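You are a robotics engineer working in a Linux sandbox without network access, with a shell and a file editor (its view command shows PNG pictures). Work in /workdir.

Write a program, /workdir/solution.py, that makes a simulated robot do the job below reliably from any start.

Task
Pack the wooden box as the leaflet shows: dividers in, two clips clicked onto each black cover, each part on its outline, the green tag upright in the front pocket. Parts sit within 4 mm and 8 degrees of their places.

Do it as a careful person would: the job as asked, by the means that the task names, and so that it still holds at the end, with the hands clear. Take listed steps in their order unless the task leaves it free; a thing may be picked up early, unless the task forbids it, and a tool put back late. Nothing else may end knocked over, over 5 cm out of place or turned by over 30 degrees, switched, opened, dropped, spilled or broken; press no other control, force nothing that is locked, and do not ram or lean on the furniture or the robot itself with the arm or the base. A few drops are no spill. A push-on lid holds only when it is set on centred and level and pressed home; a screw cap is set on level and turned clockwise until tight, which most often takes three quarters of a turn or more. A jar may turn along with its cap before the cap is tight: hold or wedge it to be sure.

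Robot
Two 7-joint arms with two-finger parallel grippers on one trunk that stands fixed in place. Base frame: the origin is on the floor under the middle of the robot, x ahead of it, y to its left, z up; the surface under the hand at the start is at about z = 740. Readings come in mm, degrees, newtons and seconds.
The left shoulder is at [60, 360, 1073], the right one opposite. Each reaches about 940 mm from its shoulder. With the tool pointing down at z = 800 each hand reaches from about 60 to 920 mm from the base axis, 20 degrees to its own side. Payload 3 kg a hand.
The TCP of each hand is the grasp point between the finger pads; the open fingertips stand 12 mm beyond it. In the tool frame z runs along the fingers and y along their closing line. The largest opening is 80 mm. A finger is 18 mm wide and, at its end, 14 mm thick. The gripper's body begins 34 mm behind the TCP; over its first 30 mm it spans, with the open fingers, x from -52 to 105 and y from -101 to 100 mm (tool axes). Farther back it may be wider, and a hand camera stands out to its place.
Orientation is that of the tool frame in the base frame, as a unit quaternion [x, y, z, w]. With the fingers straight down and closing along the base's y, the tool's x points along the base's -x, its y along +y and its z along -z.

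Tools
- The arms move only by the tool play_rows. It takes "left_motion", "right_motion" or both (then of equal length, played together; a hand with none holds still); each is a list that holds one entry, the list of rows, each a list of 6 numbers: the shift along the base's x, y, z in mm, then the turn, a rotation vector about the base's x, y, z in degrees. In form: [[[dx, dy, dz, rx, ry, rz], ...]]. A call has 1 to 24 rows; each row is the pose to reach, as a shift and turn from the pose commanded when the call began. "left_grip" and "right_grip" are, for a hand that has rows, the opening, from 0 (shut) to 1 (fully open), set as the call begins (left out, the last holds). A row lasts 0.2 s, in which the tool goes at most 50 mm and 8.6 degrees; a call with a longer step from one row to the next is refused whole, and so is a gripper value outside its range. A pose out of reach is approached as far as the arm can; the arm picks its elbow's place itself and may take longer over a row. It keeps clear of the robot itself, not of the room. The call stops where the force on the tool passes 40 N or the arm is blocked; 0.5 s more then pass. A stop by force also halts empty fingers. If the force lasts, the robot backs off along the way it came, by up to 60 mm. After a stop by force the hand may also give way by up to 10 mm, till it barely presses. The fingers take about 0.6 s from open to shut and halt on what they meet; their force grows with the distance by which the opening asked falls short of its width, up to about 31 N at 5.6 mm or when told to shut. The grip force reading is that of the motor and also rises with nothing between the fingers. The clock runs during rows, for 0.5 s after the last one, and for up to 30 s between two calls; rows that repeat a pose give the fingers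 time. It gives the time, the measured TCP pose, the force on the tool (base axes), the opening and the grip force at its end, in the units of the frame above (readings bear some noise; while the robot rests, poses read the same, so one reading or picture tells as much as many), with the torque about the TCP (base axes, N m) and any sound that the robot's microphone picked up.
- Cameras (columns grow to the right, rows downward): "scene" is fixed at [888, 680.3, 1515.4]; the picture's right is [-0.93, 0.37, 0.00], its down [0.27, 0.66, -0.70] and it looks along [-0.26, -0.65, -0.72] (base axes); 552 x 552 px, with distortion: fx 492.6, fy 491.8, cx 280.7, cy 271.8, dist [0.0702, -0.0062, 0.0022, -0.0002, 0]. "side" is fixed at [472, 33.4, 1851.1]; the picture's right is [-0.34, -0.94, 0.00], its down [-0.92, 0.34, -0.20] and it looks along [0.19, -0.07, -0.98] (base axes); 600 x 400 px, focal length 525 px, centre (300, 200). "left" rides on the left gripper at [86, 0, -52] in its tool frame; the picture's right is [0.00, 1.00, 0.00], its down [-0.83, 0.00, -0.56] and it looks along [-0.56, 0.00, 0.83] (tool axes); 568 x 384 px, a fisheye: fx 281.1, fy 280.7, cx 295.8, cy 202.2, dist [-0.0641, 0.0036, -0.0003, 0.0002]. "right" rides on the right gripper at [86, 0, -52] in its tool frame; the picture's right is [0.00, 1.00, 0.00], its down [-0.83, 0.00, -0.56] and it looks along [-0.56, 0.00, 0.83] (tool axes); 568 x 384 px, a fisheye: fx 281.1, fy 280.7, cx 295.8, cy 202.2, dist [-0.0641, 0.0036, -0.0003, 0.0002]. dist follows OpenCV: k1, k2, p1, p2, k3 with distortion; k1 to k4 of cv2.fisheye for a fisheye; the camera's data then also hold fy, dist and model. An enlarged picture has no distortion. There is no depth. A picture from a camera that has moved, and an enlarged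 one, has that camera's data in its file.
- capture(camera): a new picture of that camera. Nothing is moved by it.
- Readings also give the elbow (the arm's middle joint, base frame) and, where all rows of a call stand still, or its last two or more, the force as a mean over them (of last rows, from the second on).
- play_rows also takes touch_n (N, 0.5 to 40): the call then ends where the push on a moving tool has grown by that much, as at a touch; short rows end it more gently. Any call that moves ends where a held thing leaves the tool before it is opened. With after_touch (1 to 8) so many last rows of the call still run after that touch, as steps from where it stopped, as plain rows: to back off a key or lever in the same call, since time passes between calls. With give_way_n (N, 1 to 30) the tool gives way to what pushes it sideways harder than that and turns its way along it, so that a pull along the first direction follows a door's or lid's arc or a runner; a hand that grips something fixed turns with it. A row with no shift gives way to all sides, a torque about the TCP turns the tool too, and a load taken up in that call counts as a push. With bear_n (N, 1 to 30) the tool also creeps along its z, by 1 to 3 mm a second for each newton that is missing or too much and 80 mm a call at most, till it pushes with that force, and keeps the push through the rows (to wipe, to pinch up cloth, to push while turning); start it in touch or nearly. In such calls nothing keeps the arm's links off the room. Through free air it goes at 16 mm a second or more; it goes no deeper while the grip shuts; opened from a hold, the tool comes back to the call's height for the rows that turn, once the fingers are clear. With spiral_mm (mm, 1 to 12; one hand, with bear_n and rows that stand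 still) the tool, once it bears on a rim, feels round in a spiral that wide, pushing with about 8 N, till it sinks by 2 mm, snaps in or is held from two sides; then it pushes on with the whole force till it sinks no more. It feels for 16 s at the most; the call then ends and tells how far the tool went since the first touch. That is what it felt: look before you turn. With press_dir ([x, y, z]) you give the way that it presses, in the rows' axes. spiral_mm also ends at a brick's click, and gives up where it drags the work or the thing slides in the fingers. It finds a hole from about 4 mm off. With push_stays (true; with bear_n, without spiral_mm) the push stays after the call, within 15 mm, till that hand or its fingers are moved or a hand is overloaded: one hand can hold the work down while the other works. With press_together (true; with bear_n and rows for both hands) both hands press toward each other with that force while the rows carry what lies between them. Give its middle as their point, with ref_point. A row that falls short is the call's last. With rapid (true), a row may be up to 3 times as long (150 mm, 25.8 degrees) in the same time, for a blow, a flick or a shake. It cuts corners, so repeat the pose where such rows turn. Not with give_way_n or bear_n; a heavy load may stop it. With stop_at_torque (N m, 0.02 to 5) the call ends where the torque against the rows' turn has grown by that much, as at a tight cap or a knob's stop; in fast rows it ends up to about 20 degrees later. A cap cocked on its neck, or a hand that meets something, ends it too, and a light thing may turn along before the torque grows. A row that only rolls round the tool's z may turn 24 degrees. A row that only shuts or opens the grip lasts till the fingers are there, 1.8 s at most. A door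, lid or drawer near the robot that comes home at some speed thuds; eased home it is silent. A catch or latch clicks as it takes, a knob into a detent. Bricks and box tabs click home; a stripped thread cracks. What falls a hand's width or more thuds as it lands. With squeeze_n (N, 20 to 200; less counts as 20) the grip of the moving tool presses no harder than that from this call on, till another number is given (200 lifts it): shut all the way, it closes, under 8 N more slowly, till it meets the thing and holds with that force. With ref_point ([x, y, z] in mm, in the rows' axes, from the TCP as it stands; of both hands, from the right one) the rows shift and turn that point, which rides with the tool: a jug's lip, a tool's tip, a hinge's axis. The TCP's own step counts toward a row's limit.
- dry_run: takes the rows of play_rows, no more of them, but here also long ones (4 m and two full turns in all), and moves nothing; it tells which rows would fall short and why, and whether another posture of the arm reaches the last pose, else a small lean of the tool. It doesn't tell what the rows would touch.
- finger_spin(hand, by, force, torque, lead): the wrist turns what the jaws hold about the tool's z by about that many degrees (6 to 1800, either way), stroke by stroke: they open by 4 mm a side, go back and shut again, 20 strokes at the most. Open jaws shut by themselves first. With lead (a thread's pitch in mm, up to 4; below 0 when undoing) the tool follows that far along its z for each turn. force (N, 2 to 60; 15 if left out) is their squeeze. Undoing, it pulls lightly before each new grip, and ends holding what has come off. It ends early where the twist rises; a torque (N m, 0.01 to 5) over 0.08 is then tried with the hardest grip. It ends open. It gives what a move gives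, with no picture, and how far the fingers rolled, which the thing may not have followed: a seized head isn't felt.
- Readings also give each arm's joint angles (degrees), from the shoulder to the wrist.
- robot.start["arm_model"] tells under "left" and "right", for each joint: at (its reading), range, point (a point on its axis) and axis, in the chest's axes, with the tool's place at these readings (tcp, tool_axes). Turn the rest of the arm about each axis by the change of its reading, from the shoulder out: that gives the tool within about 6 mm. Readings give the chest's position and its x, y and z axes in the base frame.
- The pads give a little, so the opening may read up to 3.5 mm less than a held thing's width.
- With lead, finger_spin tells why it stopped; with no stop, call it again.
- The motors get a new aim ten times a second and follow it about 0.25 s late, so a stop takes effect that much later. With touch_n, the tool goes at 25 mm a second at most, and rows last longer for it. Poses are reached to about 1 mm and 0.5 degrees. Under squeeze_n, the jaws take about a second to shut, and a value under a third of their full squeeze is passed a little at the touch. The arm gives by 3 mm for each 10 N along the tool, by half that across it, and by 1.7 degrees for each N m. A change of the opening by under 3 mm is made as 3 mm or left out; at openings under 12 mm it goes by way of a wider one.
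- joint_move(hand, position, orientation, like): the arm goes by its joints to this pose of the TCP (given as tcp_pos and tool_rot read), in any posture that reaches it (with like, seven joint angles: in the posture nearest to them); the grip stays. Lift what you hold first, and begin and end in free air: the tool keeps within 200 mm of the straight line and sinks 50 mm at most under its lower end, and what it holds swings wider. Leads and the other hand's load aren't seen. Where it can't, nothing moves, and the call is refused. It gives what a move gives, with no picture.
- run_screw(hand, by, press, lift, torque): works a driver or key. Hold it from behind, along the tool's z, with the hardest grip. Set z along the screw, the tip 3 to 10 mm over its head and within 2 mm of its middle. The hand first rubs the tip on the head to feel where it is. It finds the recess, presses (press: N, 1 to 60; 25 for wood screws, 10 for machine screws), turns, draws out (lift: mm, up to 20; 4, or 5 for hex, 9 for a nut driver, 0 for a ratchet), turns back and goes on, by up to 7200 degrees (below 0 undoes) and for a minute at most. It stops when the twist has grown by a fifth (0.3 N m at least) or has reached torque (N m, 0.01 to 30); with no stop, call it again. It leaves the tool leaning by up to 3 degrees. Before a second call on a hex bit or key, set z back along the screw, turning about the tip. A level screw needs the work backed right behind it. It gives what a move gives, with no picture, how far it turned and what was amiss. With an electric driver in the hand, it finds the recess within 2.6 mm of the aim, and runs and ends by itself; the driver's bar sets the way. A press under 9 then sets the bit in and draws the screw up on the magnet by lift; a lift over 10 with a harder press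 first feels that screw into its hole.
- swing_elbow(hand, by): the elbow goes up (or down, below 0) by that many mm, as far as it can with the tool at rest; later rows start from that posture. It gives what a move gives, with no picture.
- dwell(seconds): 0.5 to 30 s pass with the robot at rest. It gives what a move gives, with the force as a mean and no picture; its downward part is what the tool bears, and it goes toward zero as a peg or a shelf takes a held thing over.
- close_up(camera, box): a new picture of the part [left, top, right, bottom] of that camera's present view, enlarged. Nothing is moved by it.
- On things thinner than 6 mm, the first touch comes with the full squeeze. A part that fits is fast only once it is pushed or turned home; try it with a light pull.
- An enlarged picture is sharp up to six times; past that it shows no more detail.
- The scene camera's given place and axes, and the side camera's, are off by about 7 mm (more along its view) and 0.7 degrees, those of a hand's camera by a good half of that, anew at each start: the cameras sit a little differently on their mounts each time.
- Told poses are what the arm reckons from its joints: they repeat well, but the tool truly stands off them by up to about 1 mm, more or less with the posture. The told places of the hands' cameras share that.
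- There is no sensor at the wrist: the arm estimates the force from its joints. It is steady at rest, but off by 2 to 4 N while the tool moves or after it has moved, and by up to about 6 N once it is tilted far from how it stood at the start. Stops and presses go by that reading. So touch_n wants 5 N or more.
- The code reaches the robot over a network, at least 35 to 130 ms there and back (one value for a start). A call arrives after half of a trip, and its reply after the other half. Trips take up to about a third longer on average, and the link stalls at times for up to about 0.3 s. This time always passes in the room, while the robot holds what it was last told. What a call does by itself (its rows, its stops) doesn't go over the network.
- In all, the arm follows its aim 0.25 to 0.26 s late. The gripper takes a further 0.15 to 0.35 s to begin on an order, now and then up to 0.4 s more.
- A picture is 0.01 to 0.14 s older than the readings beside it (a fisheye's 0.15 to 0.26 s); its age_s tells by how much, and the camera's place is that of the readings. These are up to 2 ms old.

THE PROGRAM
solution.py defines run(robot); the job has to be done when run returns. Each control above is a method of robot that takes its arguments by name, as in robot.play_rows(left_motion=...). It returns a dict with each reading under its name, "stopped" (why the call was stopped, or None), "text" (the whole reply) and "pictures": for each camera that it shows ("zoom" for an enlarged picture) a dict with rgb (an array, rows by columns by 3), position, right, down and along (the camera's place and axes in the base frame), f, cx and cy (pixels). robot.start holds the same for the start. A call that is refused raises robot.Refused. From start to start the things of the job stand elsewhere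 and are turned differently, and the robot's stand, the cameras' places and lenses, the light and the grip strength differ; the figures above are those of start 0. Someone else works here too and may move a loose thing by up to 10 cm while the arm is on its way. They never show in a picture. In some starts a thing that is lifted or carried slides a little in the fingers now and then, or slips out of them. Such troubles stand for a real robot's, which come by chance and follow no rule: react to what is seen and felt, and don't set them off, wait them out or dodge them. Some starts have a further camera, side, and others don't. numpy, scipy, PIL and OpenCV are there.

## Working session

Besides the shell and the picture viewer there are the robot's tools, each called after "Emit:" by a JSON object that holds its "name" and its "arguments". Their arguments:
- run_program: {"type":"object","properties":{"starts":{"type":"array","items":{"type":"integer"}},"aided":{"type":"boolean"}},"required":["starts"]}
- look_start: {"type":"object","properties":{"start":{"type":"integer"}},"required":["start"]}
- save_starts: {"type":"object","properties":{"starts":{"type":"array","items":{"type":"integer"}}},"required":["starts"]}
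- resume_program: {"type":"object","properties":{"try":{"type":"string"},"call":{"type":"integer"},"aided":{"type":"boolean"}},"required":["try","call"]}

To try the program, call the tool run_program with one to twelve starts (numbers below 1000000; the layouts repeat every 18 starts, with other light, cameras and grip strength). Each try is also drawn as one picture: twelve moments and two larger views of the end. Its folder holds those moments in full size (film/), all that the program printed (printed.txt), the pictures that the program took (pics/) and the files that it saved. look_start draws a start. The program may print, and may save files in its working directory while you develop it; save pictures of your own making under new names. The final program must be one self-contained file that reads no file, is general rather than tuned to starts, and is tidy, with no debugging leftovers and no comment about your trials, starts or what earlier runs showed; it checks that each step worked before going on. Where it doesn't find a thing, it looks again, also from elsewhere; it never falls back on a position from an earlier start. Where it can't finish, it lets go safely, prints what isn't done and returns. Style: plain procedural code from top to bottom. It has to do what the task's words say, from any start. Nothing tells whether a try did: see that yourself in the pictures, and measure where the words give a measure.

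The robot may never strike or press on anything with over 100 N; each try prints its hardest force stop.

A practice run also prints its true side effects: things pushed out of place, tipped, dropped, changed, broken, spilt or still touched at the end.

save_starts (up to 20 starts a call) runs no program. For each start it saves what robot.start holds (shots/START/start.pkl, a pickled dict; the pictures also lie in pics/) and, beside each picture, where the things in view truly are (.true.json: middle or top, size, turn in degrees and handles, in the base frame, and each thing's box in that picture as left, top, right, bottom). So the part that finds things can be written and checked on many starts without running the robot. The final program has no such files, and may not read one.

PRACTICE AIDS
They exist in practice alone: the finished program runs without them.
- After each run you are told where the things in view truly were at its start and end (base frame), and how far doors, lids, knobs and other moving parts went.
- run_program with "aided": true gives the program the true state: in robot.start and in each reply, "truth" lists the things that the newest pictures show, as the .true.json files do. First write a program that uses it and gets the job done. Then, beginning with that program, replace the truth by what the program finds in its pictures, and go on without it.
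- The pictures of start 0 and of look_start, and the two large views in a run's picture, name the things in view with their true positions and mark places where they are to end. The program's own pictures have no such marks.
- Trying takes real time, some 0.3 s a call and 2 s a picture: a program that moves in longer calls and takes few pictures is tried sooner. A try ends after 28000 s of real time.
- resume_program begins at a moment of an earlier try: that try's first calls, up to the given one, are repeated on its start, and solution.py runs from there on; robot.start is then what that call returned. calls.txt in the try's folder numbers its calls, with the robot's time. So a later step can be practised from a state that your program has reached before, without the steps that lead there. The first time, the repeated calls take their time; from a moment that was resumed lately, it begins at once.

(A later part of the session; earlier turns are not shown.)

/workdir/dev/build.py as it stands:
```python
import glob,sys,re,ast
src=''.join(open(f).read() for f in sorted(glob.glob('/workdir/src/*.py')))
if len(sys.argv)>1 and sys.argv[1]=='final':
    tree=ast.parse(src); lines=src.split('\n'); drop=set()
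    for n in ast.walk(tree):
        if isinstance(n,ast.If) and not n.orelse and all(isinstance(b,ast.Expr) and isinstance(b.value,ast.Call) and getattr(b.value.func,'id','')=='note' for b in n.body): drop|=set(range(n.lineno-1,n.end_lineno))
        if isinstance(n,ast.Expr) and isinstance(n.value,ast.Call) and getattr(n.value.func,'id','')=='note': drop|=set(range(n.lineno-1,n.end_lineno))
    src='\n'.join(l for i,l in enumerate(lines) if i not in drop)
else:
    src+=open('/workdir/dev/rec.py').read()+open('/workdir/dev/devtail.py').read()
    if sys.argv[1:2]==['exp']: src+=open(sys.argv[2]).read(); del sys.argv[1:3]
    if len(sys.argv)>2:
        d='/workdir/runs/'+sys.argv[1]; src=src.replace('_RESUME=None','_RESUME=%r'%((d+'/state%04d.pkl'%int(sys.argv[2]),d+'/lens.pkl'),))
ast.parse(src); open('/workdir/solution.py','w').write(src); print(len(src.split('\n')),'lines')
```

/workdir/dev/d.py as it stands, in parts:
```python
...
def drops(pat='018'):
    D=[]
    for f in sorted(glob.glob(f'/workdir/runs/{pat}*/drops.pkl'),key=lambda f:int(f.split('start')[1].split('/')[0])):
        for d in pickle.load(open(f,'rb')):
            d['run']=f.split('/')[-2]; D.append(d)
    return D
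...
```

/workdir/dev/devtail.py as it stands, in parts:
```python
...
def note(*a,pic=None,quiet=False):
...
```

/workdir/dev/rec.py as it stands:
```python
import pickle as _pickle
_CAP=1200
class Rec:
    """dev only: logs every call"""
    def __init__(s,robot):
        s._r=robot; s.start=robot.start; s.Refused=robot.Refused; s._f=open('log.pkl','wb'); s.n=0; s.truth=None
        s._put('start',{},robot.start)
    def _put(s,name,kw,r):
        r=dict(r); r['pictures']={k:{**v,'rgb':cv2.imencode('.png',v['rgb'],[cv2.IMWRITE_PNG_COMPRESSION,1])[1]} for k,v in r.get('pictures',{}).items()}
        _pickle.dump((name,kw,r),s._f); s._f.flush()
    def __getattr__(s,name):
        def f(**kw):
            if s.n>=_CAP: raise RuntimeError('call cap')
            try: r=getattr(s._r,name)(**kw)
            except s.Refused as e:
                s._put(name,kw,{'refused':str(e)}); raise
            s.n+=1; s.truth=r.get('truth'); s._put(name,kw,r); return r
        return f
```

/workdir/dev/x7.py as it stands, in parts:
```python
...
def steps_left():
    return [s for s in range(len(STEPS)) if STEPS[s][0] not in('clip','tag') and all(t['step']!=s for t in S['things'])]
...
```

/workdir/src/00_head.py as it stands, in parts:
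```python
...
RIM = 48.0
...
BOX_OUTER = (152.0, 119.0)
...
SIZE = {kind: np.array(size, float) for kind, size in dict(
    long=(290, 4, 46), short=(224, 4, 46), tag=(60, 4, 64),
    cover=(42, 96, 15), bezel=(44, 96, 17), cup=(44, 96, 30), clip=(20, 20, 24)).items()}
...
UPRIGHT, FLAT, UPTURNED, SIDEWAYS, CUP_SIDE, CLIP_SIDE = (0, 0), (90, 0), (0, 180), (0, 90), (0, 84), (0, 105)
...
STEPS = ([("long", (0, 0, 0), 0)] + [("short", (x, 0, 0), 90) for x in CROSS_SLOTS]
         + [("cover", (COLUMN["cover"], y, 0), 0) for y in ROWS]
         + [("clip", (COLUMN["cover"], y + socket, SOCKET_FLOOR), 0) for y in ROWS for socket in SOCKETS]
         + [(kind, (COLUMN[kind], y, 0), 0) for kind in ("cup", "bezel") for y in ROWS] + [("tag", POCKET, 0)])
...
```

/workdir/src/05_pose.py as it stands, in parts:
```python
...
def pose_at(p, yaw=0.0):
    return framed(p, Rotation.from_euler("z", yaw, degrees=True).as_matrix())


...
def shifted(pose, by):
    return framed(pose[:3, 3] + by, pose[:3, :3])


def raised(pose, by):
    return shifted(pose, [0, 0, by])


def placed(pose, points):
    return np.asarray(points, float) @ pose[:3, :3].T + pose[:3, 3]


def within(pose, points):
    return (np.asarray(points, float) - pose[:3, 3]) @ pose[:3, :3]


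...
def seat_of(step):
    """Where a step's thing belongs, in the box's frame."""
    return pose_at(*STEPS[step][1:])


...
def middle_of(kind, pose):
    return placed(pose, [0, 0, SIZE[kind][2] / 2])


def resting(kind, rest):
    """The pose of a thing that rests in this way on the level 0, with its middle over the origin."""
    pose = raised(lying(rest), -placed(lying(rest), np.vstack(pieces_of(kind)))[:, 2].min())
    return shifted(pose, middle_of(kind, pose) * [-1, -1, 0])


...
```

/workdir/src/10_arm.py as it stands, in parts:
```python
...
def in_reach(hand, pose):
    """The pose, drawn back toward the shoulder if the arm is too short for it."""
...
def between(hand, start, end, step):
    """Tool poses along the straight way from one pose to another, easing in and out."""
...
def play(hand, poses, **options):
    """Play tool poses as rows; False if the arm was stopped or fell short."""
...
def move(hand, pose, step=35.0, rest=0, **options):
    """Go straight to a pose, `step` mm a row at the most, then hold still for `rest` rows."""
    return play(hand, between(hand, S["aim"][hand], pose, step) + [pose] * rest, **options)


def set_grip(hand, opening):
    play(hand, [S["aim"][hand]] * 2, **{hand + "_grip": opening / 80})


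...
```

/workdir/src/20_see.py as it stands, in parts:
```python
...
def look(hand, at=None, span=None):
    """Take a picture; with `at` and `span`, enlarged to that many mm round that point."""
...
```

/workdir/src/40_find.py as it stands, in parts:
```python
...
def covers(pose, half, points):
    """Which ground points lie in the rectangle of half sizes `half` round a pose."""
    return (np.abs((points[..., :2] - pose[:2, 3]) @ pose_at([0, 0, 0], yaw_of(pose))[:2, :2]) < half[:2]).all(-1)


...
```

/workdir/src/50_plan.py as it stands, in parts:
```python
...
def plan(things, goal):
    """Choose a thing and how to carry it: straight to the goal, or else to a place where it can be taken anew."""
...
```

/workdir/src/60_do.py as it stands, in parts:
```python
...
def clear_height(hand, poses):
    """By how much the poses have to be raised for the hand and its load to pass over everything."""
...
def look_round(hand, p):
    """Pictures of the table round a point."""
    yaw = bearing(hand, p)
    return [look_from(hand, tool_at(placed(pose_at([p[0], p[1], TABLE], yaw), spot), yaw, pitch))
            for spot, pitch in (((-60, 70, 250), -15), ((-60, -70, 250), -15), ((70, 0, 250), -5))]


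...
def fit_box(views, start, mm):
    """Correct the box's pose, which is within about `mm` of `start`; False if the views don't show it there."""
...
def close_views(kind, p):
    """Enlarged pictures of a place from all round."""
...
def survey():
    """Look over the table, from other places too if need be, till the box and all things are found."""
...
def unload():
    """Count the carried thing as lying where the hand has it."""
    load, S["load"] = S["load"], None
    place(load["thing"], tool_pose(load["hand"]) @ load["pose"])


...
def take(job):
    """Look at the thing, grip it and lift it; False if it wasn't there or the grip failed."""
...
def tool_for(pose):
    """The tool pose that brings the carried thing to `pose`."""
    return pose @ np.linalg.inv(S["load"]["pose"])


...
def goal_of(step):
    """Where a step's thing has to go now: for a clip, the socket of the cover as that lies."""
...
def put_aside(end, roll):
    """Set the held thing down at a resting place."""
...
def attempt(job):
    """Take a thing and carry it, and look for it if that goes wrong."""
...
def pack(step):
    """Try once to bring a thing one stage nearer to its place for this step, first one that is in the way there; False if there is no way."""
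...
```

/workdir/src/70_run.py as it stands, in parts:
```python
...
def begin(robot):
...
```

View /workdir/dev/m.png

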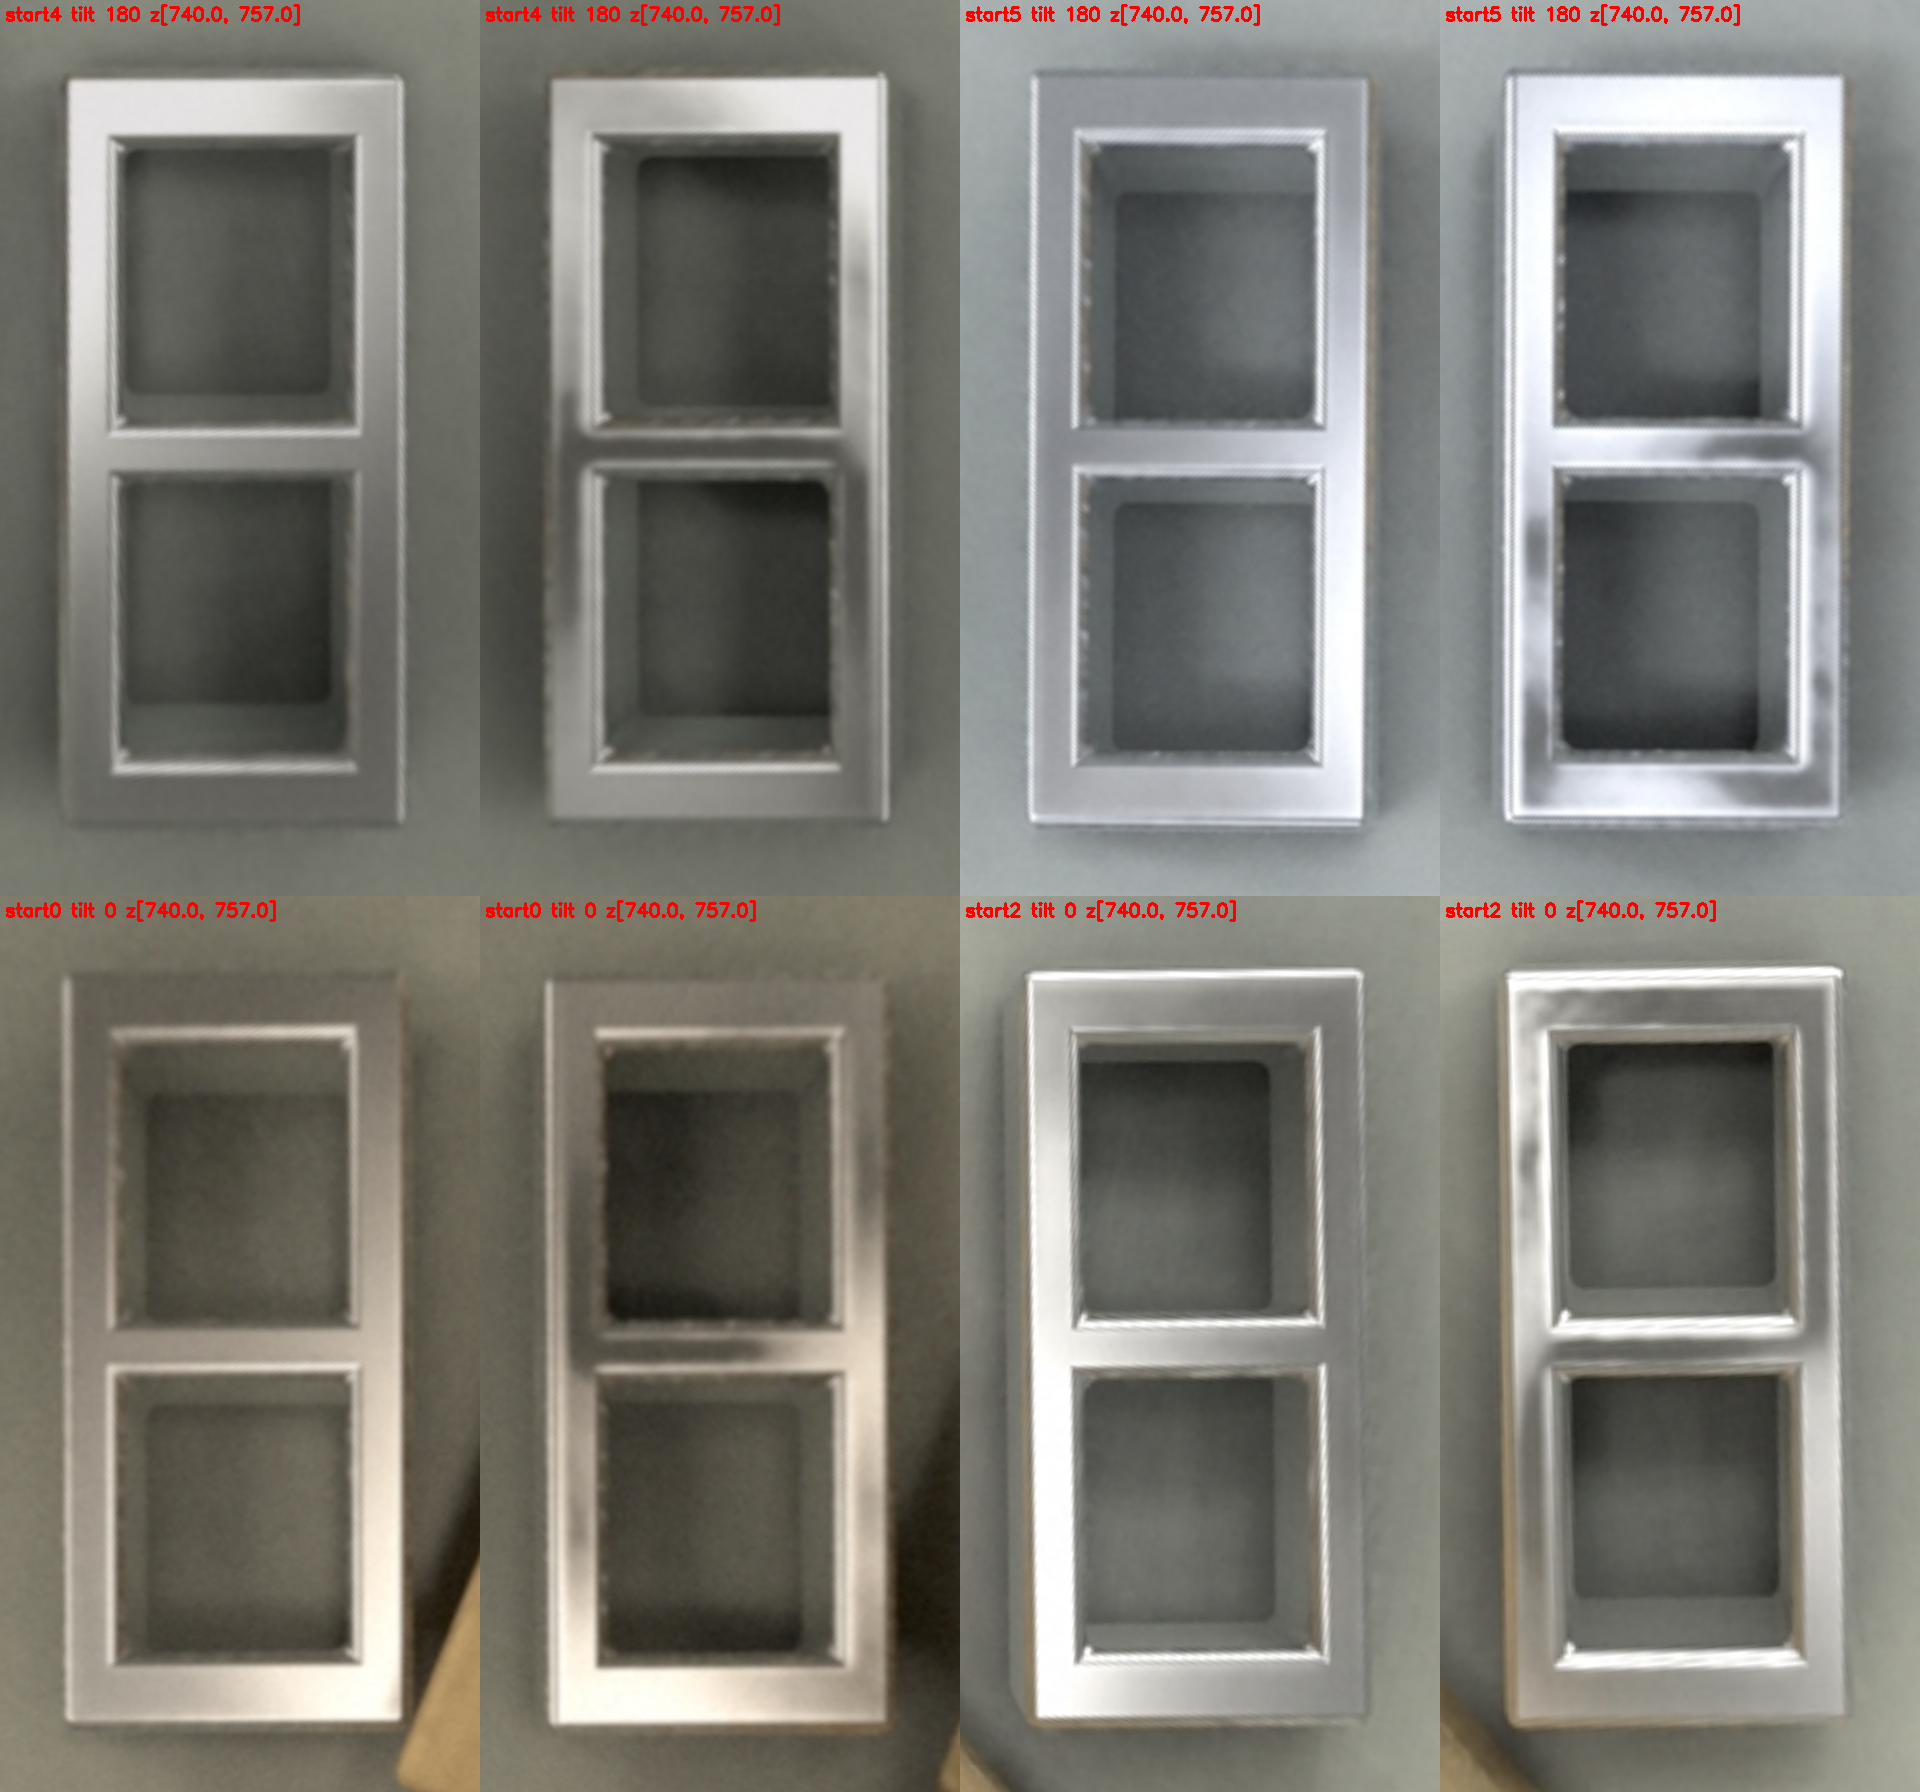

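```bash
cd /workdir && cat > dev/x8.py <<'EOF'

_CAP=1500
NAMES={'black trim cover':'cover','grey pull cup':'cup','silver switch bezel':'bezel'}
def _run(robot):
    begin(robot); survey()
    rng=np.random.default_rng(int(S['box'][0,3]*1000)); drops=[]
    def do(step):
        for _ in range(3):
            if step in steps_left() and any(t['kind']==STEPS[step][0] and t['step'] is None for t in S['things']): pack(step)
    def toss(thing):
        kind=thing['kind']; steps=[s for s in range(len(STEPS)) if STEPS[s][0]==kind]
        job=plan([thing],S['box']@seat_of(steps[int(rng.integers(2))]))
        if not job: return False
        hand=job['hand']
        try:
            if not take(job): return False
            if 'direct' not in job:
                put_aside(job['end'],job['roll']); return True
            target=placed(S['box'],[rng.uniform(-150,150),rng.uniform(-120,120),0])
            end=raised(tool_for(job['end']),RIM+15); end=in_reach(hand,shifted(end,(target-end[:3,3])*[1,1,0]))
            start=S['aim'][hand]; level=max(start[2,3],end[2,3]); ends=[raised(e,level-e[2,3]) for e in(start,end)]
            lift=clear_height(hand,between(hand,*ends,12)+ends); ends=[in_reach(hand,raised(e,lift)) for e in ends]
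            move(hand,ends[0],step=20)
            rows=between(hand,*ends,35); n=len(rows); rows+=[rows[-1]]*4
            first=min([k for k in range(n) if covers(S['box'],np.array(BOX_OUTER)+15,rows[k][:3,3])]+[n-1])
            k=int(rng.integers(max(0,first-2),max(first-1,n-1,1)))
            if k: play(hand,rows[:k])
            play(hand,rows[k:k+4],**{hand+'_grip':max(0,job['way']['span']+(9 if job['way']['hold']==0 else -9))/80})
        except Lost: pass
        if S['load']: unload()
        p=thing['pose'][:3,3].copy()
        move(hand,in_reach(hand,raised(S['aim'][hand],90)),step=15); set_grip(hand,80)
        known=[(t['kind'],t['pose']) for t in S['things'] if t is not thing]
        def truth():
            T=[t for t in robot.truth or [] if NAMES.get(t['name'])==kind]
            T=[t for t in T if all(np.linalg.norm(middle_of(k,q)-t['centre'])>9 for k,q in known if k==kind)]
            return min(T,key=lambda t:np.linalg.norm(p[:2]-t['centre'][:2]),default=None)
        look(hand); t=truth(); far=None
        if t is None: far=look_round(hand,p); t=truth()
        if t is None: note('DROP',kind,'not seen'); return False
        c=np.array(t['centre']); flat=t['tilt']<3 or (kind=='bezel' and t['tilt']>177)
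        note('DROP',kind,c-p,c,'tilt',t['tilt'],t['foot_top_z'],'box',within(S['box'],c))
        if not flat or (c[2]>752 and rng.random()<0.4):
            far=far or look_round(hand,p); fit_box(far,S['box'],3.0); near=close_views(kind,c+[*rng.uniform(-8,8,2),0])
            strip=lambda v:{k:x for k,x in v.items() if k!='colour'}
            drops.append(dict(kind=kind,t=t,p=p,far=[strip(v) for v in far],near=[strip(v) for v in near],hand=hand,
                S=_pickle.loads(_pickle.dumps({k:S[k] for k in('box','mount','things','grey','load','rack','stand','shoulder')})),index=[i for i,x in enumerate(S['things']) if x is thing][0],room=S['room'].astype(np.float16)))
            _pickle.dump(drops,open('drops.pkl','wb'))
        thing.update(pose=pose_at(c-[0,0,SIZE[kind][2]/2],t['yaw']),sure=True)
        if 60<t['tilt']<120: thing['pose']=pose_at([*c[:2],t['foot_top_z'][0]],t['yaw'])@resting(kind,SIDEWAYS)
        return t['tilt']<12 or (kind=='bezel' and t['tilt']>168)
    for step in range(3): do(step)
    for kind in('cover','cup','bezel'):
        for thing in [t for t in S['things'] if t['kind']==kind]:
            if kind=='cup': continue
            ok=True
            for _ in range(6):
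                ok=toss(thing)
                if not ok: break
            if ok and kind=='cover':
                step=[s for s in steps_left() if STEPS[s][0]==kind][0]; job=plan([thing],goal_of(step))
                if job: attempt(dict(job,step=step))
        if kind=='cup': do(9); do(10)
EOF
grep -n "class Rec" -A32 dev/rec.py | head -50; python dev/build.py exp dev/x8.py
```

```text
3:class Rec:
4-    """dev only: logs every call"""
5-    def __init__(s,robot):
6-        s._r=robot; s.start=robot.start; s.Refused=robot.Refused; s._f=open('log.pkl','wb'); s.n=0; s.truth=None
7-        s._put('start',{},robot.start)
8-    def _put(s,name,kw,r):
9-        r=dict(r); r['pictures']={k:{**v,'rgb':cv2.imencode('.png',v['rgb'],[cv2.IMWRITE_PNG_COMPRESSION,1])[1]} for k,v in r.get('pictures',{}).items()}
10-        _pickle.dump((name,kw,r),s._f); s._f.flush()
11-    def __getattr__(s,name):
12-        def f(**kw):
13-            if s.n>=_CAP: raise RuntimeError('call cap')
14-            try: r=getattr(s._r,name)(**kw)
15-            except s.Refused as e:
16-                s._put(name,kw,{'refused':str(e)}); raise
17-            s.n+=1; s.truth=r.get('truth'); s._put(name,kw,r); return r
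18-        return f
2222 lines
```

Emit:
{"name": "run_program", "arguments": {"starts": [6,7,8,9,10,11,12,13], "aided": true}}

```text
start 6: the program ran to its end; ended at 1116 s after 581 calls; force stops 0; side effects: none; picture: runs/029_start6/film.png
truly, at the start (base frame, mm): wooden set box middle [730.0, 60.0, 769.0], turned -96.0 degrees; long divider middle [745.0, 280.0, 769.0], turned 0.0 degrees; short divider middle [745.0, 370.0, 769.0], turned 0.0 degrees; short divider middle [745.0, 325.0, 769.0], turned 0.0 degrees; black trim cover middle [654.0, -228.0, 747.0], turned -82.0 degrees; grey pull cup middle [496.0, 28.0, 755.0], turned -4.0 degrees; silver switch bezel middle [535.0, -245.0, 748.0], turned 133.0 degrees; black trim cover middle [824.0, -169.0, 747.0], turned -100.0 degrees; grey pull cup middle [768.0, -303.0, 755.0], turned -135.0 degrees; silver switch bezel middle [815.0, -403.0, 748.0], turned 104.0 degrees; green lot tag middle [835.0, 455.0, 778.0], turned -90.0 degrees; white cover clip middle [599.0, 344.0, 752.0], turned -3.0 degrees; white cover clip middle [526.0, 399.0, 752.0], turned -106.0 degrees; white cover clip middle [706.0, 487.0, 752.0], turned -108.0 degrees; white cover clip middle [754.0, 460.0, 752.0], turned -84.0 degrees; blue stock tote middle [720.0, -550.0, 777.0], turned -90.0 degrees
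truly, at the end (base frame, mm): wooden set box middle [730.0, 59.0, 769.0], turned -96.0 degrees; long divider middle [734.0, 59.0, 773.0], turned -96.0 degrees; short divider middle [739.0, 107.0, 773.0], turned -6.0 degrees; short divider middle [729.0, 10.0, 773.0], turned -6.0 degrees; black trim cover middle [687.0, 160.0, 757.0], turned 85.0 degrees; grey pull cup middle [679.0, 65.0, 765.0], turned 84.0 degrees; silver switch bezel middle [678.0, 46.0, 788.0], turned 81.0 degrees; black trim cover middle [519.0, -102.0, 747.0], turned -90.0 degrees; grey pull cup middle [789.0, 56.0, 765.0], turned -96.0 degrees; silver switch bezel middle [679.0, -50.0, 781.0], turned -96.0 degrees; green lot tag middle [835.0, 455.0, 778.0], turned -90.0 degrees; white cover clip middle [599.0, 344.0, 752.0], turned -3.0 degrees; white cover clip middle [526.0, 399.0, 752.0], turned -106.0 degrees; white cover clip middle [706.0, 487.0, 752.0], turned -108.0 degrees; white cover clip middle [754.0, 460.0, 752.0], turned -84.0 degrees; leaflet middle [1033.0, 106.0, 873.0], turned -95.0 degrees

start 7: the program ran to its end; ended at 940 s after 500 calls; force stops 0; side effects: none; picture: runs/029_start7/film.png
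truly, at the start (base frame, mm): wooden set box middle [706.0, -24.0, 769.0], turned -94.0 degrees; long divider middle [695.0, 230.0, 769.0], turned 0.0 degrees; short divider middle [695.0, 320.0, 769.0], turned 0.0 degrees; short divider middle [695.0, 275.0, 769.0], turned 0.0 degrees; black trim cover middle [571.0, -250.0, 747.0], turned -89.0 degrees; grey pull cup middle [489.0, -86.0, 755.0], turned -173.0 degrees; silver switch bezel middle [552.0, -335.0, 748.0], turned -60.0 degrees; black trim cover middle [768.0, -235.0, 747.0], turned -88.0 degrees; grey pull cup middle [592.0, -440.0, 755.0], turned -70.0 degrees; silver switch bezel middle [689.0, -343.0, 748.0], turned -102.0 degrees; green lot tag middle [785.0, 405.0, 778.0], turned -90.0 degrees; white cover clip middle [437.0, 352.0, 752.0], turned -86.0 degrees; white cover clip middle [560.0, 426.0, 752.0], turned -176.0 degrees; white cover clip middle [550.0, 331.0, 752.0], turned -64.0 degrees; white cover clip middle [628.0, 427.0, 752.0], turned -84.0 degrees
truly, at the end (base frame, mm): wooden set box middle [705.0, -26.0, 769.0], turned -93.0 degrees; long divider middle [710.0, -26.0, 773.0], turned -93.0 degrees; short divider middle [713.0, 22.0, 773.0], turned -3.0 degrees; short divider middle [707.0, -74.0, 773.0], turned -3.0 degrees; black trim cover middle [659.0, 73.0, 757.0], turned -93.0 degrees; grey pull cup middle [656.0, -22.0, 765.0], turned 87.0 degrees; silver switch bezel middle [748.0, -6.0, 798.0], turned -96.0 degrees; black trim cover middle [768.0, -234.0, 747.0], turned -88.0 degrees; grey pull cup middle [765.0, -28.0, 765.0], turned -93.0 degrees; silver switch bezel middle [658.0, 1.0, 806.0], turned -94.0 degrees; green lot tag middle [785.0, 405.0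, 778.0], turned -90.0 degrees; white cover clip middle [437.0, 352.0, 752.0], turned -86.0 degrees; white cover clip middle [560.0, 426.0, 752.0], turned -176.0 degrees; white cover clip middle [550.0, 331.0, 752.0], turned -64.0 degrees; white cover clip middle [628.0, 427.0, 752.0], turned -84.0 degrees; blue stock tote middle [670.0, 600.0, 777.0], turned -90.0 degrees

start 8: the program ran to its end; ended at 1017 s after 558 calls; force stops 0; side effects: none; picture: runs/029_start8/film.png
truly, at the start (base frame, mm): wooden set box middle [640.0, -80.0, 769.0], turned -16.0 degrees; long divider middle [695.0, 130.0, 769.0], turned 0.0 degrees; short divider middle [695.0, 220.0, 769.0], turned 0.0 degrees; short divider middle [695.0, 175.0, 769.0], turned 0.0 degrees; black trim cover middle [604.0, -335.0, 747.0], turned -87.0 degrees; grey pull cup middle [436.0, -345.0, 755.0], turned 32.0 degrees; silver switch bezel middle [769.0, -572.0, 748.0], turned -97.0 degrees; black trim cover middle [810.0, -311.0, 747.0], turned -99.0 degrees; grey pull cup middle [534.0, -543.0, 755.0], turned 148.0 degrees; silver switch bezel middle [898.0, -493.0, 748.0], turned 65.0 degrees; green lot tag middle [785.0, 305.0, 778.0], turned -90.0 degrees; white cover clip middle [463.0, 253.0, 752.0], turned -104.0 degrees; white cover clip middle [555.0, 321.0, 752.0], turned -81.0 degrees; white cover clip middle [574.0, 268.0, 752.0], turned -15.0 degrees; white cover clip middle [851.0, 198.0, 752.0], turned -114.0 degrees; blue stock tote middle [670.0, -700.0, 777.0], turned -90.0 degrees
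truly, at the end (base frame, mm): wooden set box middle [640.0, -80.0, 769.0], turned -16.0 degrees; long divider middle [642.0, -75.0, 773.0], turned -16.0 degrees; short divider middle [596.0, -62.0, 773.0], turned -106.0 degrees; short divider middle [688.0, -88.0, 773.0], turned -106.0 degrees; black trim cover middle [646.0, -24.0, 771.0], turned -16.0 degrees; grey pull cup middle [479.0, -274.0, 755.0], turned 0.0 degrees; silver switch bezel middle [747.0, -52.0, 758.0], turned 161.0 degrees; black trim cover middle [816.0, -187.0, 761.0], turned -10.0 degrees; grey pull cup middle [627.0, -129.0, 765.0], turned 163.0 degrees; silver switch bezel middle [898.0, -493.0, 748.0], turned 65.0 degrees; green lot tag middle [785.0, 305.0, 778.0], turned -90.0 degrees; white cover clip middle [463.0, 253.0, 752.0], turned -104.0 degrees; white cover clip middle [555.0, 321.0, 752.0], turned -81.0 degrees; white cover clip middle [574.0, 268.0, 752.0], turned -15.0 degrees; white cover clip middle [851.0, 198.0, 752.0], turned -114.0 degrees; leaflet middle [984.0, -94.0, 873.0], turned -87.0 degrees

start 9: the program ran to its end; ended at 808 s after 436 calls; force stops 0; side effects: none; picture: runs/029_start9/film.png
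truly, at the start (base frame, mm): wooden set box middle [692.0, -100.0, 769.0], turned -95.0 degrees; long divider middle [695.0, 130.0, 769.0], turned 0.0 degrees; short divider middle [695.0, 220.0, 769.0], turned 0.0 degrees; short divider middle [695.0, 175.0, 769.0], turned 0.0 degrees; black trim cover middle [575.0, -358.0, 747.0], turned -92.0 degrees; grey pull cup middle [479.0, -182.0, 755.0], turned 47.0 degrees; silver switch bezel middle [475.0, -531.0, 748.0], turned -78.0 degrees; black trim cover middle [708.0, -348.0, 747.0], turned -71.0 degrees; grey pull cup middle [485.0, -292.0, 755.0], turned -179.0 degrees; silver switch bezel middle [842.0, -425.0, 748.0], turned -114.0 degrees; green lot tag middle [785.0, 305.0, 778.0], turned -90.0 degrees; white cover clip middle [554.0, 301.0, 752.0], turned -74.0 degrees; white cover clip middle [491.0, 252.0, 752.0], turned -55.0 degrees; white cover clip middle [661.0, 286.0, 752.0], turned -178.0 degrees; white cover clip middle [710.0, 281.0, 752.0], turned -94.0 degrees
truly, at the end (base frame, mm): wooden set box middle [692.0, -100.0, 769.0], turned -95.0 degrees; long divider middle [696.0, -100.0, 773.0], turned -95.0 degrees; short divider middle [701.0, -52.0, 773.0], turned -5.0 degrees; short divider middle [692.0, -148.0, 773.0], turned -5.0 degrees; black trim cover middle [631.0, -170.0, 757.0], turned -95.0 degrees; grey pull cup middle [752.0, -106.0, 765.0], turned -95.0 degrees; silver switch bezel middle [475.0, -531.0, 748.0], turned -78.0 degrees; black trim cover middle [650.0, 2.0, 757.0], turned -95.0 degrees; grey pull cup middle [642.0, -95.0, 765.0], turned 85.0 degrees; silver switch bezel middle [842.0, -425.0, 748.0], turned -114.0 degrees; green lot tag middle [785.0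, 305.0, 778.0], turned -90.0 degrees; white cover clip middle [554.0, 301.0, 752.0], turned -74.0 degrees; white cover clip middle [491.0, 252.0, 752.0], turned -55.0 degrees; white cover clip middle [661.0, 286.0, 752.0], turned -178.0 degrees; white cover clip middle [710.0, 281.0, 752.0], turned -94.0 degrees; leaflet middle [977.0, -113.0, 873.0], turned -83.0 degrees

start 10: the program ran to its end; ended at 1008 s after 442 calls; force stops 0; side effects: none; picture: runs/029_start10/film.png
truly, at the start (base frame, mm): wooden set box middle [718.0, -38.0, 769.0], turned -89.0 degrees; long divider middle [695.0, 180.0, 769.0], turned 0.0 degrees; short divider middle [695.0, 270.0, 769.0], turned 0.0 degrees; short divider middle [695.0, 225.0, 769.0], turned 0.0 degrees; black trim cover middle [466.0, -237.0, 747.0], turned -122.0 degrees; grey pull cup middle [886.0, -344.0, 755.0], turned 131.0 degrees; silver switch bezel middle [506.0, -511.0, 748.0], turned -112.0 degrees; black trim cover middle [709.0, -327.0, 747.0], turned -102.0 degrees; grey pull cup middle [726.0, -410.0, 755.0], turned -92.0 degrees; silver switch bezel middle [455.0, -358.0, 748.0], turned 116.0 degrees; green lot tag middle [785.0, 355.0, 778.0], turned -90.0 degrees; white cover clip middle [588.0, 390.0, 752.0], turned -69.0 degrees; white cover clip middle [627.0, 335.0, 752.0], turned -117.0 degrees; white cover clip middle [550.0, 303.0, 752.0], turned 139.0 degrees; white cover clip middle [844.0, 244.0, 752.0], turned -64.0 degrees
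truly, at the end (base frame, mm): wooden set box middle [718.0, -39.0, 769.0], turned -89.0 degrees; long divider middle [723.0, -39.0, 773.0], turned -89.0 degrees; short divider middle [723.0, 9.0, 773.0], turned 1.0 degrees; short divider middle [723.0, -87.0, 773.0], turned 1.0 degrees; black trim cover middle [666.0, 56.0, 757.0], turned -89.0 degrees; grey pull cup middle [560.0, -239.0, 755.0], turned 30.0 degrees; silver switch bezel middle [506.0, -511.0, 748.0], turned -112.0 degrees; black trim cover middle [709.0, -327.0, 747.0], turned -102.0 degrees; grey pull cup middle [668.0, -40.0, 765.0], turned -90.0 degrees; silver switch bezel middle [775.0, -145.0, 772.0], turned 14.0 degrees; green lot tag middle [785.0, 355.0, 778.0], turned -90.0 degrees; white cover clip middle [588.0, 390.0, 752.0], turned -69.0 degrees; white cover clip middle [627.0, 335.0, 752.0], turned -117.0 degrees; white cover clip middle [550.0, 303.0, 752.0], turned 139.0 degrees; white cover clip middle [844.0, 244.0, 752.0], turned -64.0 degrees; leaflet middle [999.0, -24.0, 873.0], turned -79.0 degrees

start 11: the program ran to its end; ended at 676 s after 347 calls; force stops 0; side effects: none; picture: runs/029_start11/film.png
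truly, at the start (base frame, mm): wooden set box middle [577.0, -40.0, 769.0], turned -179.0 degrees; long divider middle [695.0, 130.0, 769.0], turned 0.0 degrees; short divider middle [695.0, 220.0, 769.0], turned 0.0 degrees; short divider middle [695.0, 175.0, 769.0], turned 0.0 degrees; black trim cover middle [618.0, -327.0, 747.0], turned -92.0 degrees; grey pull cup middle [587.0, -432.0, 755.0], turned 45.0 degrees; silver switch bezel middle [670.0, -214.0, 748.0], turned 87.0 degrees; black trim cover middle [778.0, -297.0, 747.0], turned -71.0 degrees; grey pull cup middle [825.0, -474.0, 755.0], turned 140.0 degrees; silver switch bezel middle [506.0, -317.0, 748.0], turned -2.0 degrees; green lot tag middle [785.0, 305.0, 778.0], turned -90.0 degrees; white cover clip middle [603.0, 346.0, 752.0], turned -69.0 degrees; white cover clip middle [519.0, 284.0, 752.0], turned -47.0 degrees; white cover clip middle [544.0, 241.0, 752.0], turned -104.0 degrees; white cover clip middle [728.0, 314.0, 752.0], turned -44.0 degrees; blue stock tote middle [670.0, 500.0, 777.0], turned -90.0 degrees
truly, at the end (base frame, mm): wooden set box middle [576.0, -40.0, 769.0], turned -178.0 degrees; long divider middle [577.0, -45.0, 773.0], turned 2.0 degrees; short divider middle [625.0, -44.0, 773.0], turned -88.0 degrees; short divider middle [528.0, -47.0, 773.0], turned -88.0 degrees; black trim cover middle [671.0, 12.0, 757.0], turned 2.0 degrees; grey pull cup middle [575.0, 9.0, 765.0], turned -179.0 degrees; silver switch bezel middle [670.0, -214.0, 748.0], turned 87.0 degrees; black trim cover middle [498.0, -105.0, 757.0], turned 2.0 degrees; grey pull cup middle [578.0, -100.0, 765.0], turned -179.0 degrees; silver switch bezel middle [472.0, -388.0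, 748.0], turned 0.0 degrees; green lot tag middle [785.0, 305.0, 778.0], turned -90.0 degrees; white cover clip middle [603.0, 346.0, 752.0], turned -69.0 degrees; white cover clip middle [519.0, 284.0, 752.0], turned -47.0 degrees; white cover clip middle [544.0, 241.0, 752.0], turned -104.0 degrees; white cover clip middle [728.0, 314.0, 752.0], turned -44.0 degrees; blue stock tote middle [670.0, 500.0, 777.0], turned -90.0 degrees

start 12: the program ran to its end; ended at 668 s after 341 calls; force stops 0; side effects: none; picture: runs/029_start12/film.png
truly, at the start (base frame, mm): wooden set box middle [642.0, 7.0, 769.0], turned -87.0 degrees; long divider middle [695.0, 230.0, 769.0], turned 0.0 degrees; short divider middle [695.0, 320.0, 769.0], turned 0.0 degrees; short divider middle [695.0, 275.0, 769.0], turned 0.0 degrees; black trim cover middle [521.0, -244.0, 747.0], turned -63.0 degrees; grey pull cup middle [826.0, -275.0, 755.0], turned 13.0 degrees; silver switch bezel middle [878.0, -406.0, 748.0], turned -121.0 degrees; black trim cover middle [665.0, -227.0, 747.0], turned -126.0 degrees; grey pull cup middle [725.0, -328.0, 755.0], turned 100.0 degrees; silver switch bezel middle [580.0, -458.0, 748.0], turned -60.0 degrees; green lot tag middle [785.0, 405.0, 778.0], turned -90.0 degrees; white cover clip middle [422.0, 311.0, 752.0], turned -70.0 degrees; white cover clip middle [480.0, 347.0, 752.0], turned -83.0 degrees; white cover clip middle [687.0, 417.0, 752.0], turned -108.0 degrees; white cover clip middle [600.0, 388.0, 752.0], turned -95.0 degrees
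truly, at the end (base frame, mm): wooden set box middle [643.0, 11.0, 769.0], turned -87.0 degrees; long divider middle [647.0, 12.0, 773.0], turned -87.0 degrees; short divider middle [645.0, 59.0, 773.0], turned 3.0 degrees; short divider middle [650.0, -37.0, 773.0], turned 3.0 degrees; black trim cover middle [566.0, -88.0, 780.0], turned 3.0 degrees; grey pull cup middle [702.0, 12.0, 765.0], turned -87.0 degrees; silver switch bezel middle [878.0, -406.0, 748.0], turned -121.0 degrees; black trim cover middle [604.0, -307.0, 747.0], turned -179.0 degrees; grey pull cup middle [592.0, 9.0, 765.0], turned 93.0 degrees; silver switch bezel middle [697.0, -69.0, 781.0], turned 93.0 degrees; green lot tag middle [785.0, 405.0, 778.0], turned -90.0 degrees; white cover clip middle [422.0, 311.0, 752.0], turned -70.0 degrees; white cover clip middle [480.0, 347.0, 752.0], turned -83.0 degrees; white cover clip middle [687.0, 417.0, 752.0], turned -108.0 degrees; white cover clip middle [600.0, 388.0, 752.0], turned -95.0 degrees; leaflet middle [994.0, -97.0, 873.0], turned -95.0 degrees

start 13: the program ran to its end; ended at 889 s after 432 calls; force stops 0; side effects: none; picture: runs/029_start13/film.png
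truly, at the start (base frame, mm): wooden set box middle [664.0, -85.0, 769.0], turned -97.0 degrees; long divider middle [695.0, 130.0, 769.0], turned 0.0 degrees; short divider middle [695.0, 220.0, 769.0], turned 0.0 degrees; short divider middle [695.0, 175.0, 769.0], turned 0.0 degrees; black trim cover middle [573.0, -320.0, 747.0], turned -99.0 degrees; grey pull cup middle [677.0, -441.0, 755.0], turned -97.0 degrees; silver switch bezel middle [438.0, -456.0, 748.0], turned -101.0 degrees; black trim cover middle [709.0, -331.0, 747.0], turned -101.0 degrees; grey pull cup middle [818.0, -401.0, 755.0], turned 89.0 degrees; silver switch bezel middle [808.0, -509.0, 748.0], turned 65.0 degrees; green lot tag middle [785.0, 305.0, 778.0], turned -90.0 degrees; white cover clip middle [546.0, 178.0, 752.0], turned -50.0 degrees; white cover clip middle [659.0, 345.0, 752.0], turned 6.0 degrees; white cover clip middle [578.0, 334.0, 752.0], turned -96.0 degrees; white cover clip middle [643.0, 287.0, 752.0], turned -71.0 degrees; blue stock tote middle [670.0, -700.0, 777.0], turned -90.0 degrees
truly, at the end (base frame, mm): wooden set box middle [664.0, -86.0, 769.0], turned -97.0 degrees; long divider middle [668.0, -87.0, 773.0], turned -97.0 degrees; short divider middle [674.0, -39.0, 773.0], turned -7.0 degrees; short divider middle [663.0, -134.0, 773.0], turned -7.0 degrees; black trim cover middle [573.0, -320.0, 747.0], turned -99.0 degrees; grey pull cup middle [613.0, -80.0, 765.0], turned -97.0 degrees; silver switch bezel middle [516.0, -286.0, 757.0], turned -78.0 degrees; black trim cover middle [625.0, 16.0, 757.0], turned 83.0 degrees; grey pull cup middle [723.0, -93.0, 765.0], turned 83.0 degrees; silver switch bezel middle [837.0, -59.0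, 774.0], turned 83.0 degrees; green lot tag middle [785.0, 305.0, 778.0], turned -90.0 degrees; white cover clip middle [546.0, 178.0, 752.0], turned -50.0 degrees; white cover clip middle [659.0, 345.0, 752.0], turned 6.0 degrees; white cover clip middle [578.0, 334.0, 752.0], turned -96.0 degrees; white cover clip middle [643.0, 287.0, 752.0], turned -71.0 degrees; leaflet middle [966.0, -145.0, 873.0], turned -95.0 degrees
```

```bash
cd /workdir; for s in 6 7 8 9 10 11 12 13; do echo "== $s"; grep "DROP" runs/029_start$s/notes.txt | awk '{printf "%s %s", $1,$3; s=$0; sub(/.*tilt/," tilt",s); print s}' | grep -v "tilt 0 \[740" ; done; echo; cat runs/029*/notes.txt | grep -c DROP
```

```text
== 6
#142 cover tilt 0 [796.0, 811.0] box [65.7 -0.4 53.0]
#158 cover tilt 0 [796.0, 811.0] box [63.6 0.4 53.0]
#172 cover tilt 0 [750.0, 765.0] box [103.4 52.8 7.0]
#211 cover tilt 0 [796.0, 811.0] box [58.7 -20.2 53.0]
#225 cover tilt 0 [750.0, 765.0] box [10.1 51.2 7.0]
#358 bezel tilt 0 [798.0, 815.0] box [48.8 -110.7 56.0]
#393 bezel tilt 11 [780.0, 816.0] box [16.7 -64.4 48.0]
#428 bezel tilt 13 [775.0, 803.0] box [20.8 -53.9 39.0]
#464 bezel tilt 3 [795.0, 818.0] box [135.7 40.4 56.0]
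#497 bezel tilt 0 [796.0, 813.0] box [79.3 -38.7 54.0]
#510 bezel tilt 0 [750.0, 767.0] box [101.0 -54.6 8.0]
#538 bezel tilt 0 [750.0, 767.0] box [96.4 -50.3 8.0]
#566 bezel tilt 30 [750.0, 812.0] box [113.8 -43.5 31.0]
== 7
#151 cover tilt 0 [750.0, 765.0] box [84.8 -55.0 7.0]
#183 cover tilt 0 [796.0, 811.0] box [50.7 -25.0 53.0]
#196 cover tilt 0 [796.0, 811.0] box [40.0 -15.7 53.0]
#209 cover tilt 0 [796.0, 811.0] box [33.5 -9.2 53.0]
#222 cover tilt 0 [796.0, 811.0] box [29.7 15.6 53.0]
#256 cover tilt 0 [796.0, 811.0] box [48.9 22.9 53.0]
#399 bezel tilt 16 [780.0, 823.0] box [-24.7 15.1 51.0]
#428 bezel tilt 11 [780.0, 816.0] box [23.2 64.7 48.0]
#456 bezel tilt 11 [780.0, 816.0] box [19.0 64.3 48.0]
#485 bezel tilt 23 [779.0, 833.0] box [-21.5 -54.6 56.0]
== 8
#140 cover tilt 0 [796.0, 811.0] box [-54.3 23.4 53.0]
#169 cover tilt 0 [750.0, 765.0] box [-102.6 53.0 7.0]
#203 cover tilt 90 [750.0, 792.0] box [-10.6 51.1 21.0]
#236 cover tilt 90 [740.0, 782.0] box [198.6 -57.6 11.0]
#435 bezel tilt 0 [750.0, 767.0] box [86.6 -54.0 8.0]
#450 bezel tilt 0 [796.0, 813.0] box [-45.0 -35.4 54.0]
#482 bezel tilt 1 [796.0, 815.0] box [-49.2 -73.4 56.0]
#497 bezel tilt 3 [792.0, 813.0] box [-12.4 45.8 53.0]
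#525 bezel tilt 3 [792.0, 814.0] box [-13.9 34.6 53.0]
#558 bezel tilt 180 [750.0, 767.0] box [94.3 52.7 8.0]
== 9
#140 cover tilt 0 [750.0, 765.0] box [104.2 52.0 7.0]
#169 cover tilt 3 [796.0, 813.0] box [122.7 10.9 55.0]
#199 cover tilt 0 [798.0, 813.0] box [137.3 -62.3 55.0]
#213 cover tilt 0 [750.0, 765.0] box [74.8 -59.3 7.0]
#243 cover tilt 0 [750.0, 765.0] box [-13.6 -55.2 7.0]
#273 cover tilt 2 [796.0, 814.0] box [51.8 98.1 55.0]
#286 cover tilt 1 [796.0, 813.0] box [66.0 65.3 55.0]
#315 cover tilt 1 [796.0, 813.0] box [57.4 63.9 55.0]
#329 cover tilt 0 [750.0, 765.0] box [-12.5 59.3 7.0]
#343 cover tilt 0 [796.0, 811.0] box [-49.0 30.7 53.0]
== 10
#142 cover tilt 0 [796.0, 811.0] box [-28.4 10.5 53.0]
#159 cover tilt 0 [796.0, 811.0] box [-42.1 31.7 53.0]
#176 cover tilt 0 [796.0, 811.0] box [-48.5 7.8 53.0]
#190 cover tilt 0 [796.0, 811.0] box [-60.2 28.0 53.0]
#204 cover tilt 0 [796.0, 811.0] box [-56.1 33.0 53.0]
#233 cover tilt 0 [796.0, 811.0] box [-59.8 34.4 53.0]
#424 bezel tilt 90 [750.0, 794.0] box [107.2 50.1 22.0]
== 11
#194 cover tilt 4 [796.0, 814.0] box [129.9 12.0 55.0]
#222 cover tilt 3 [796.0, 813.0] box [123.3 10.8 55.0]
#276 cover tilt 0 [750.0, 765.0] box [79.7 57.5 7.0]
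== 12
#179 cover tilt 0 [750.0, 765.0] box [93.4 -50.8 7.0]
#211 cover tilt 30 [750.0, 815.0] box [99.1 -40.7 33.0]
#297 bezel tilt 0 [798.0, 815.0] box [135.6 76.7 56.0]
#326 bezel tilt 30 [750.0, 812.0] box [82.5 45.4 31.0]
== 13
#158 cover tilt 0 [798.0, 813.0] box [144.0 -94.6 55.0]
#189 cover tilt 0 [750.0, 765.0] box [10.7 57.7 7.0]
#203 cover tilt 1 [796.0, 813.0] box [51.9 -66.2 55.0]
#219 cover tilt 0 [796.0, 811.0] box [42.2 -2.9 53.0]
#250 cover tilt 0 [796.0, 811.0] box [43.8 -3.7 53.0]
#383 bezel tilt 25 [740.0, 774.0] box [215.1 -126.9 7.0]
#417 bezel tilt 32 [740.0, 807.0] box [-47.9 164.5 24.0]

71
```

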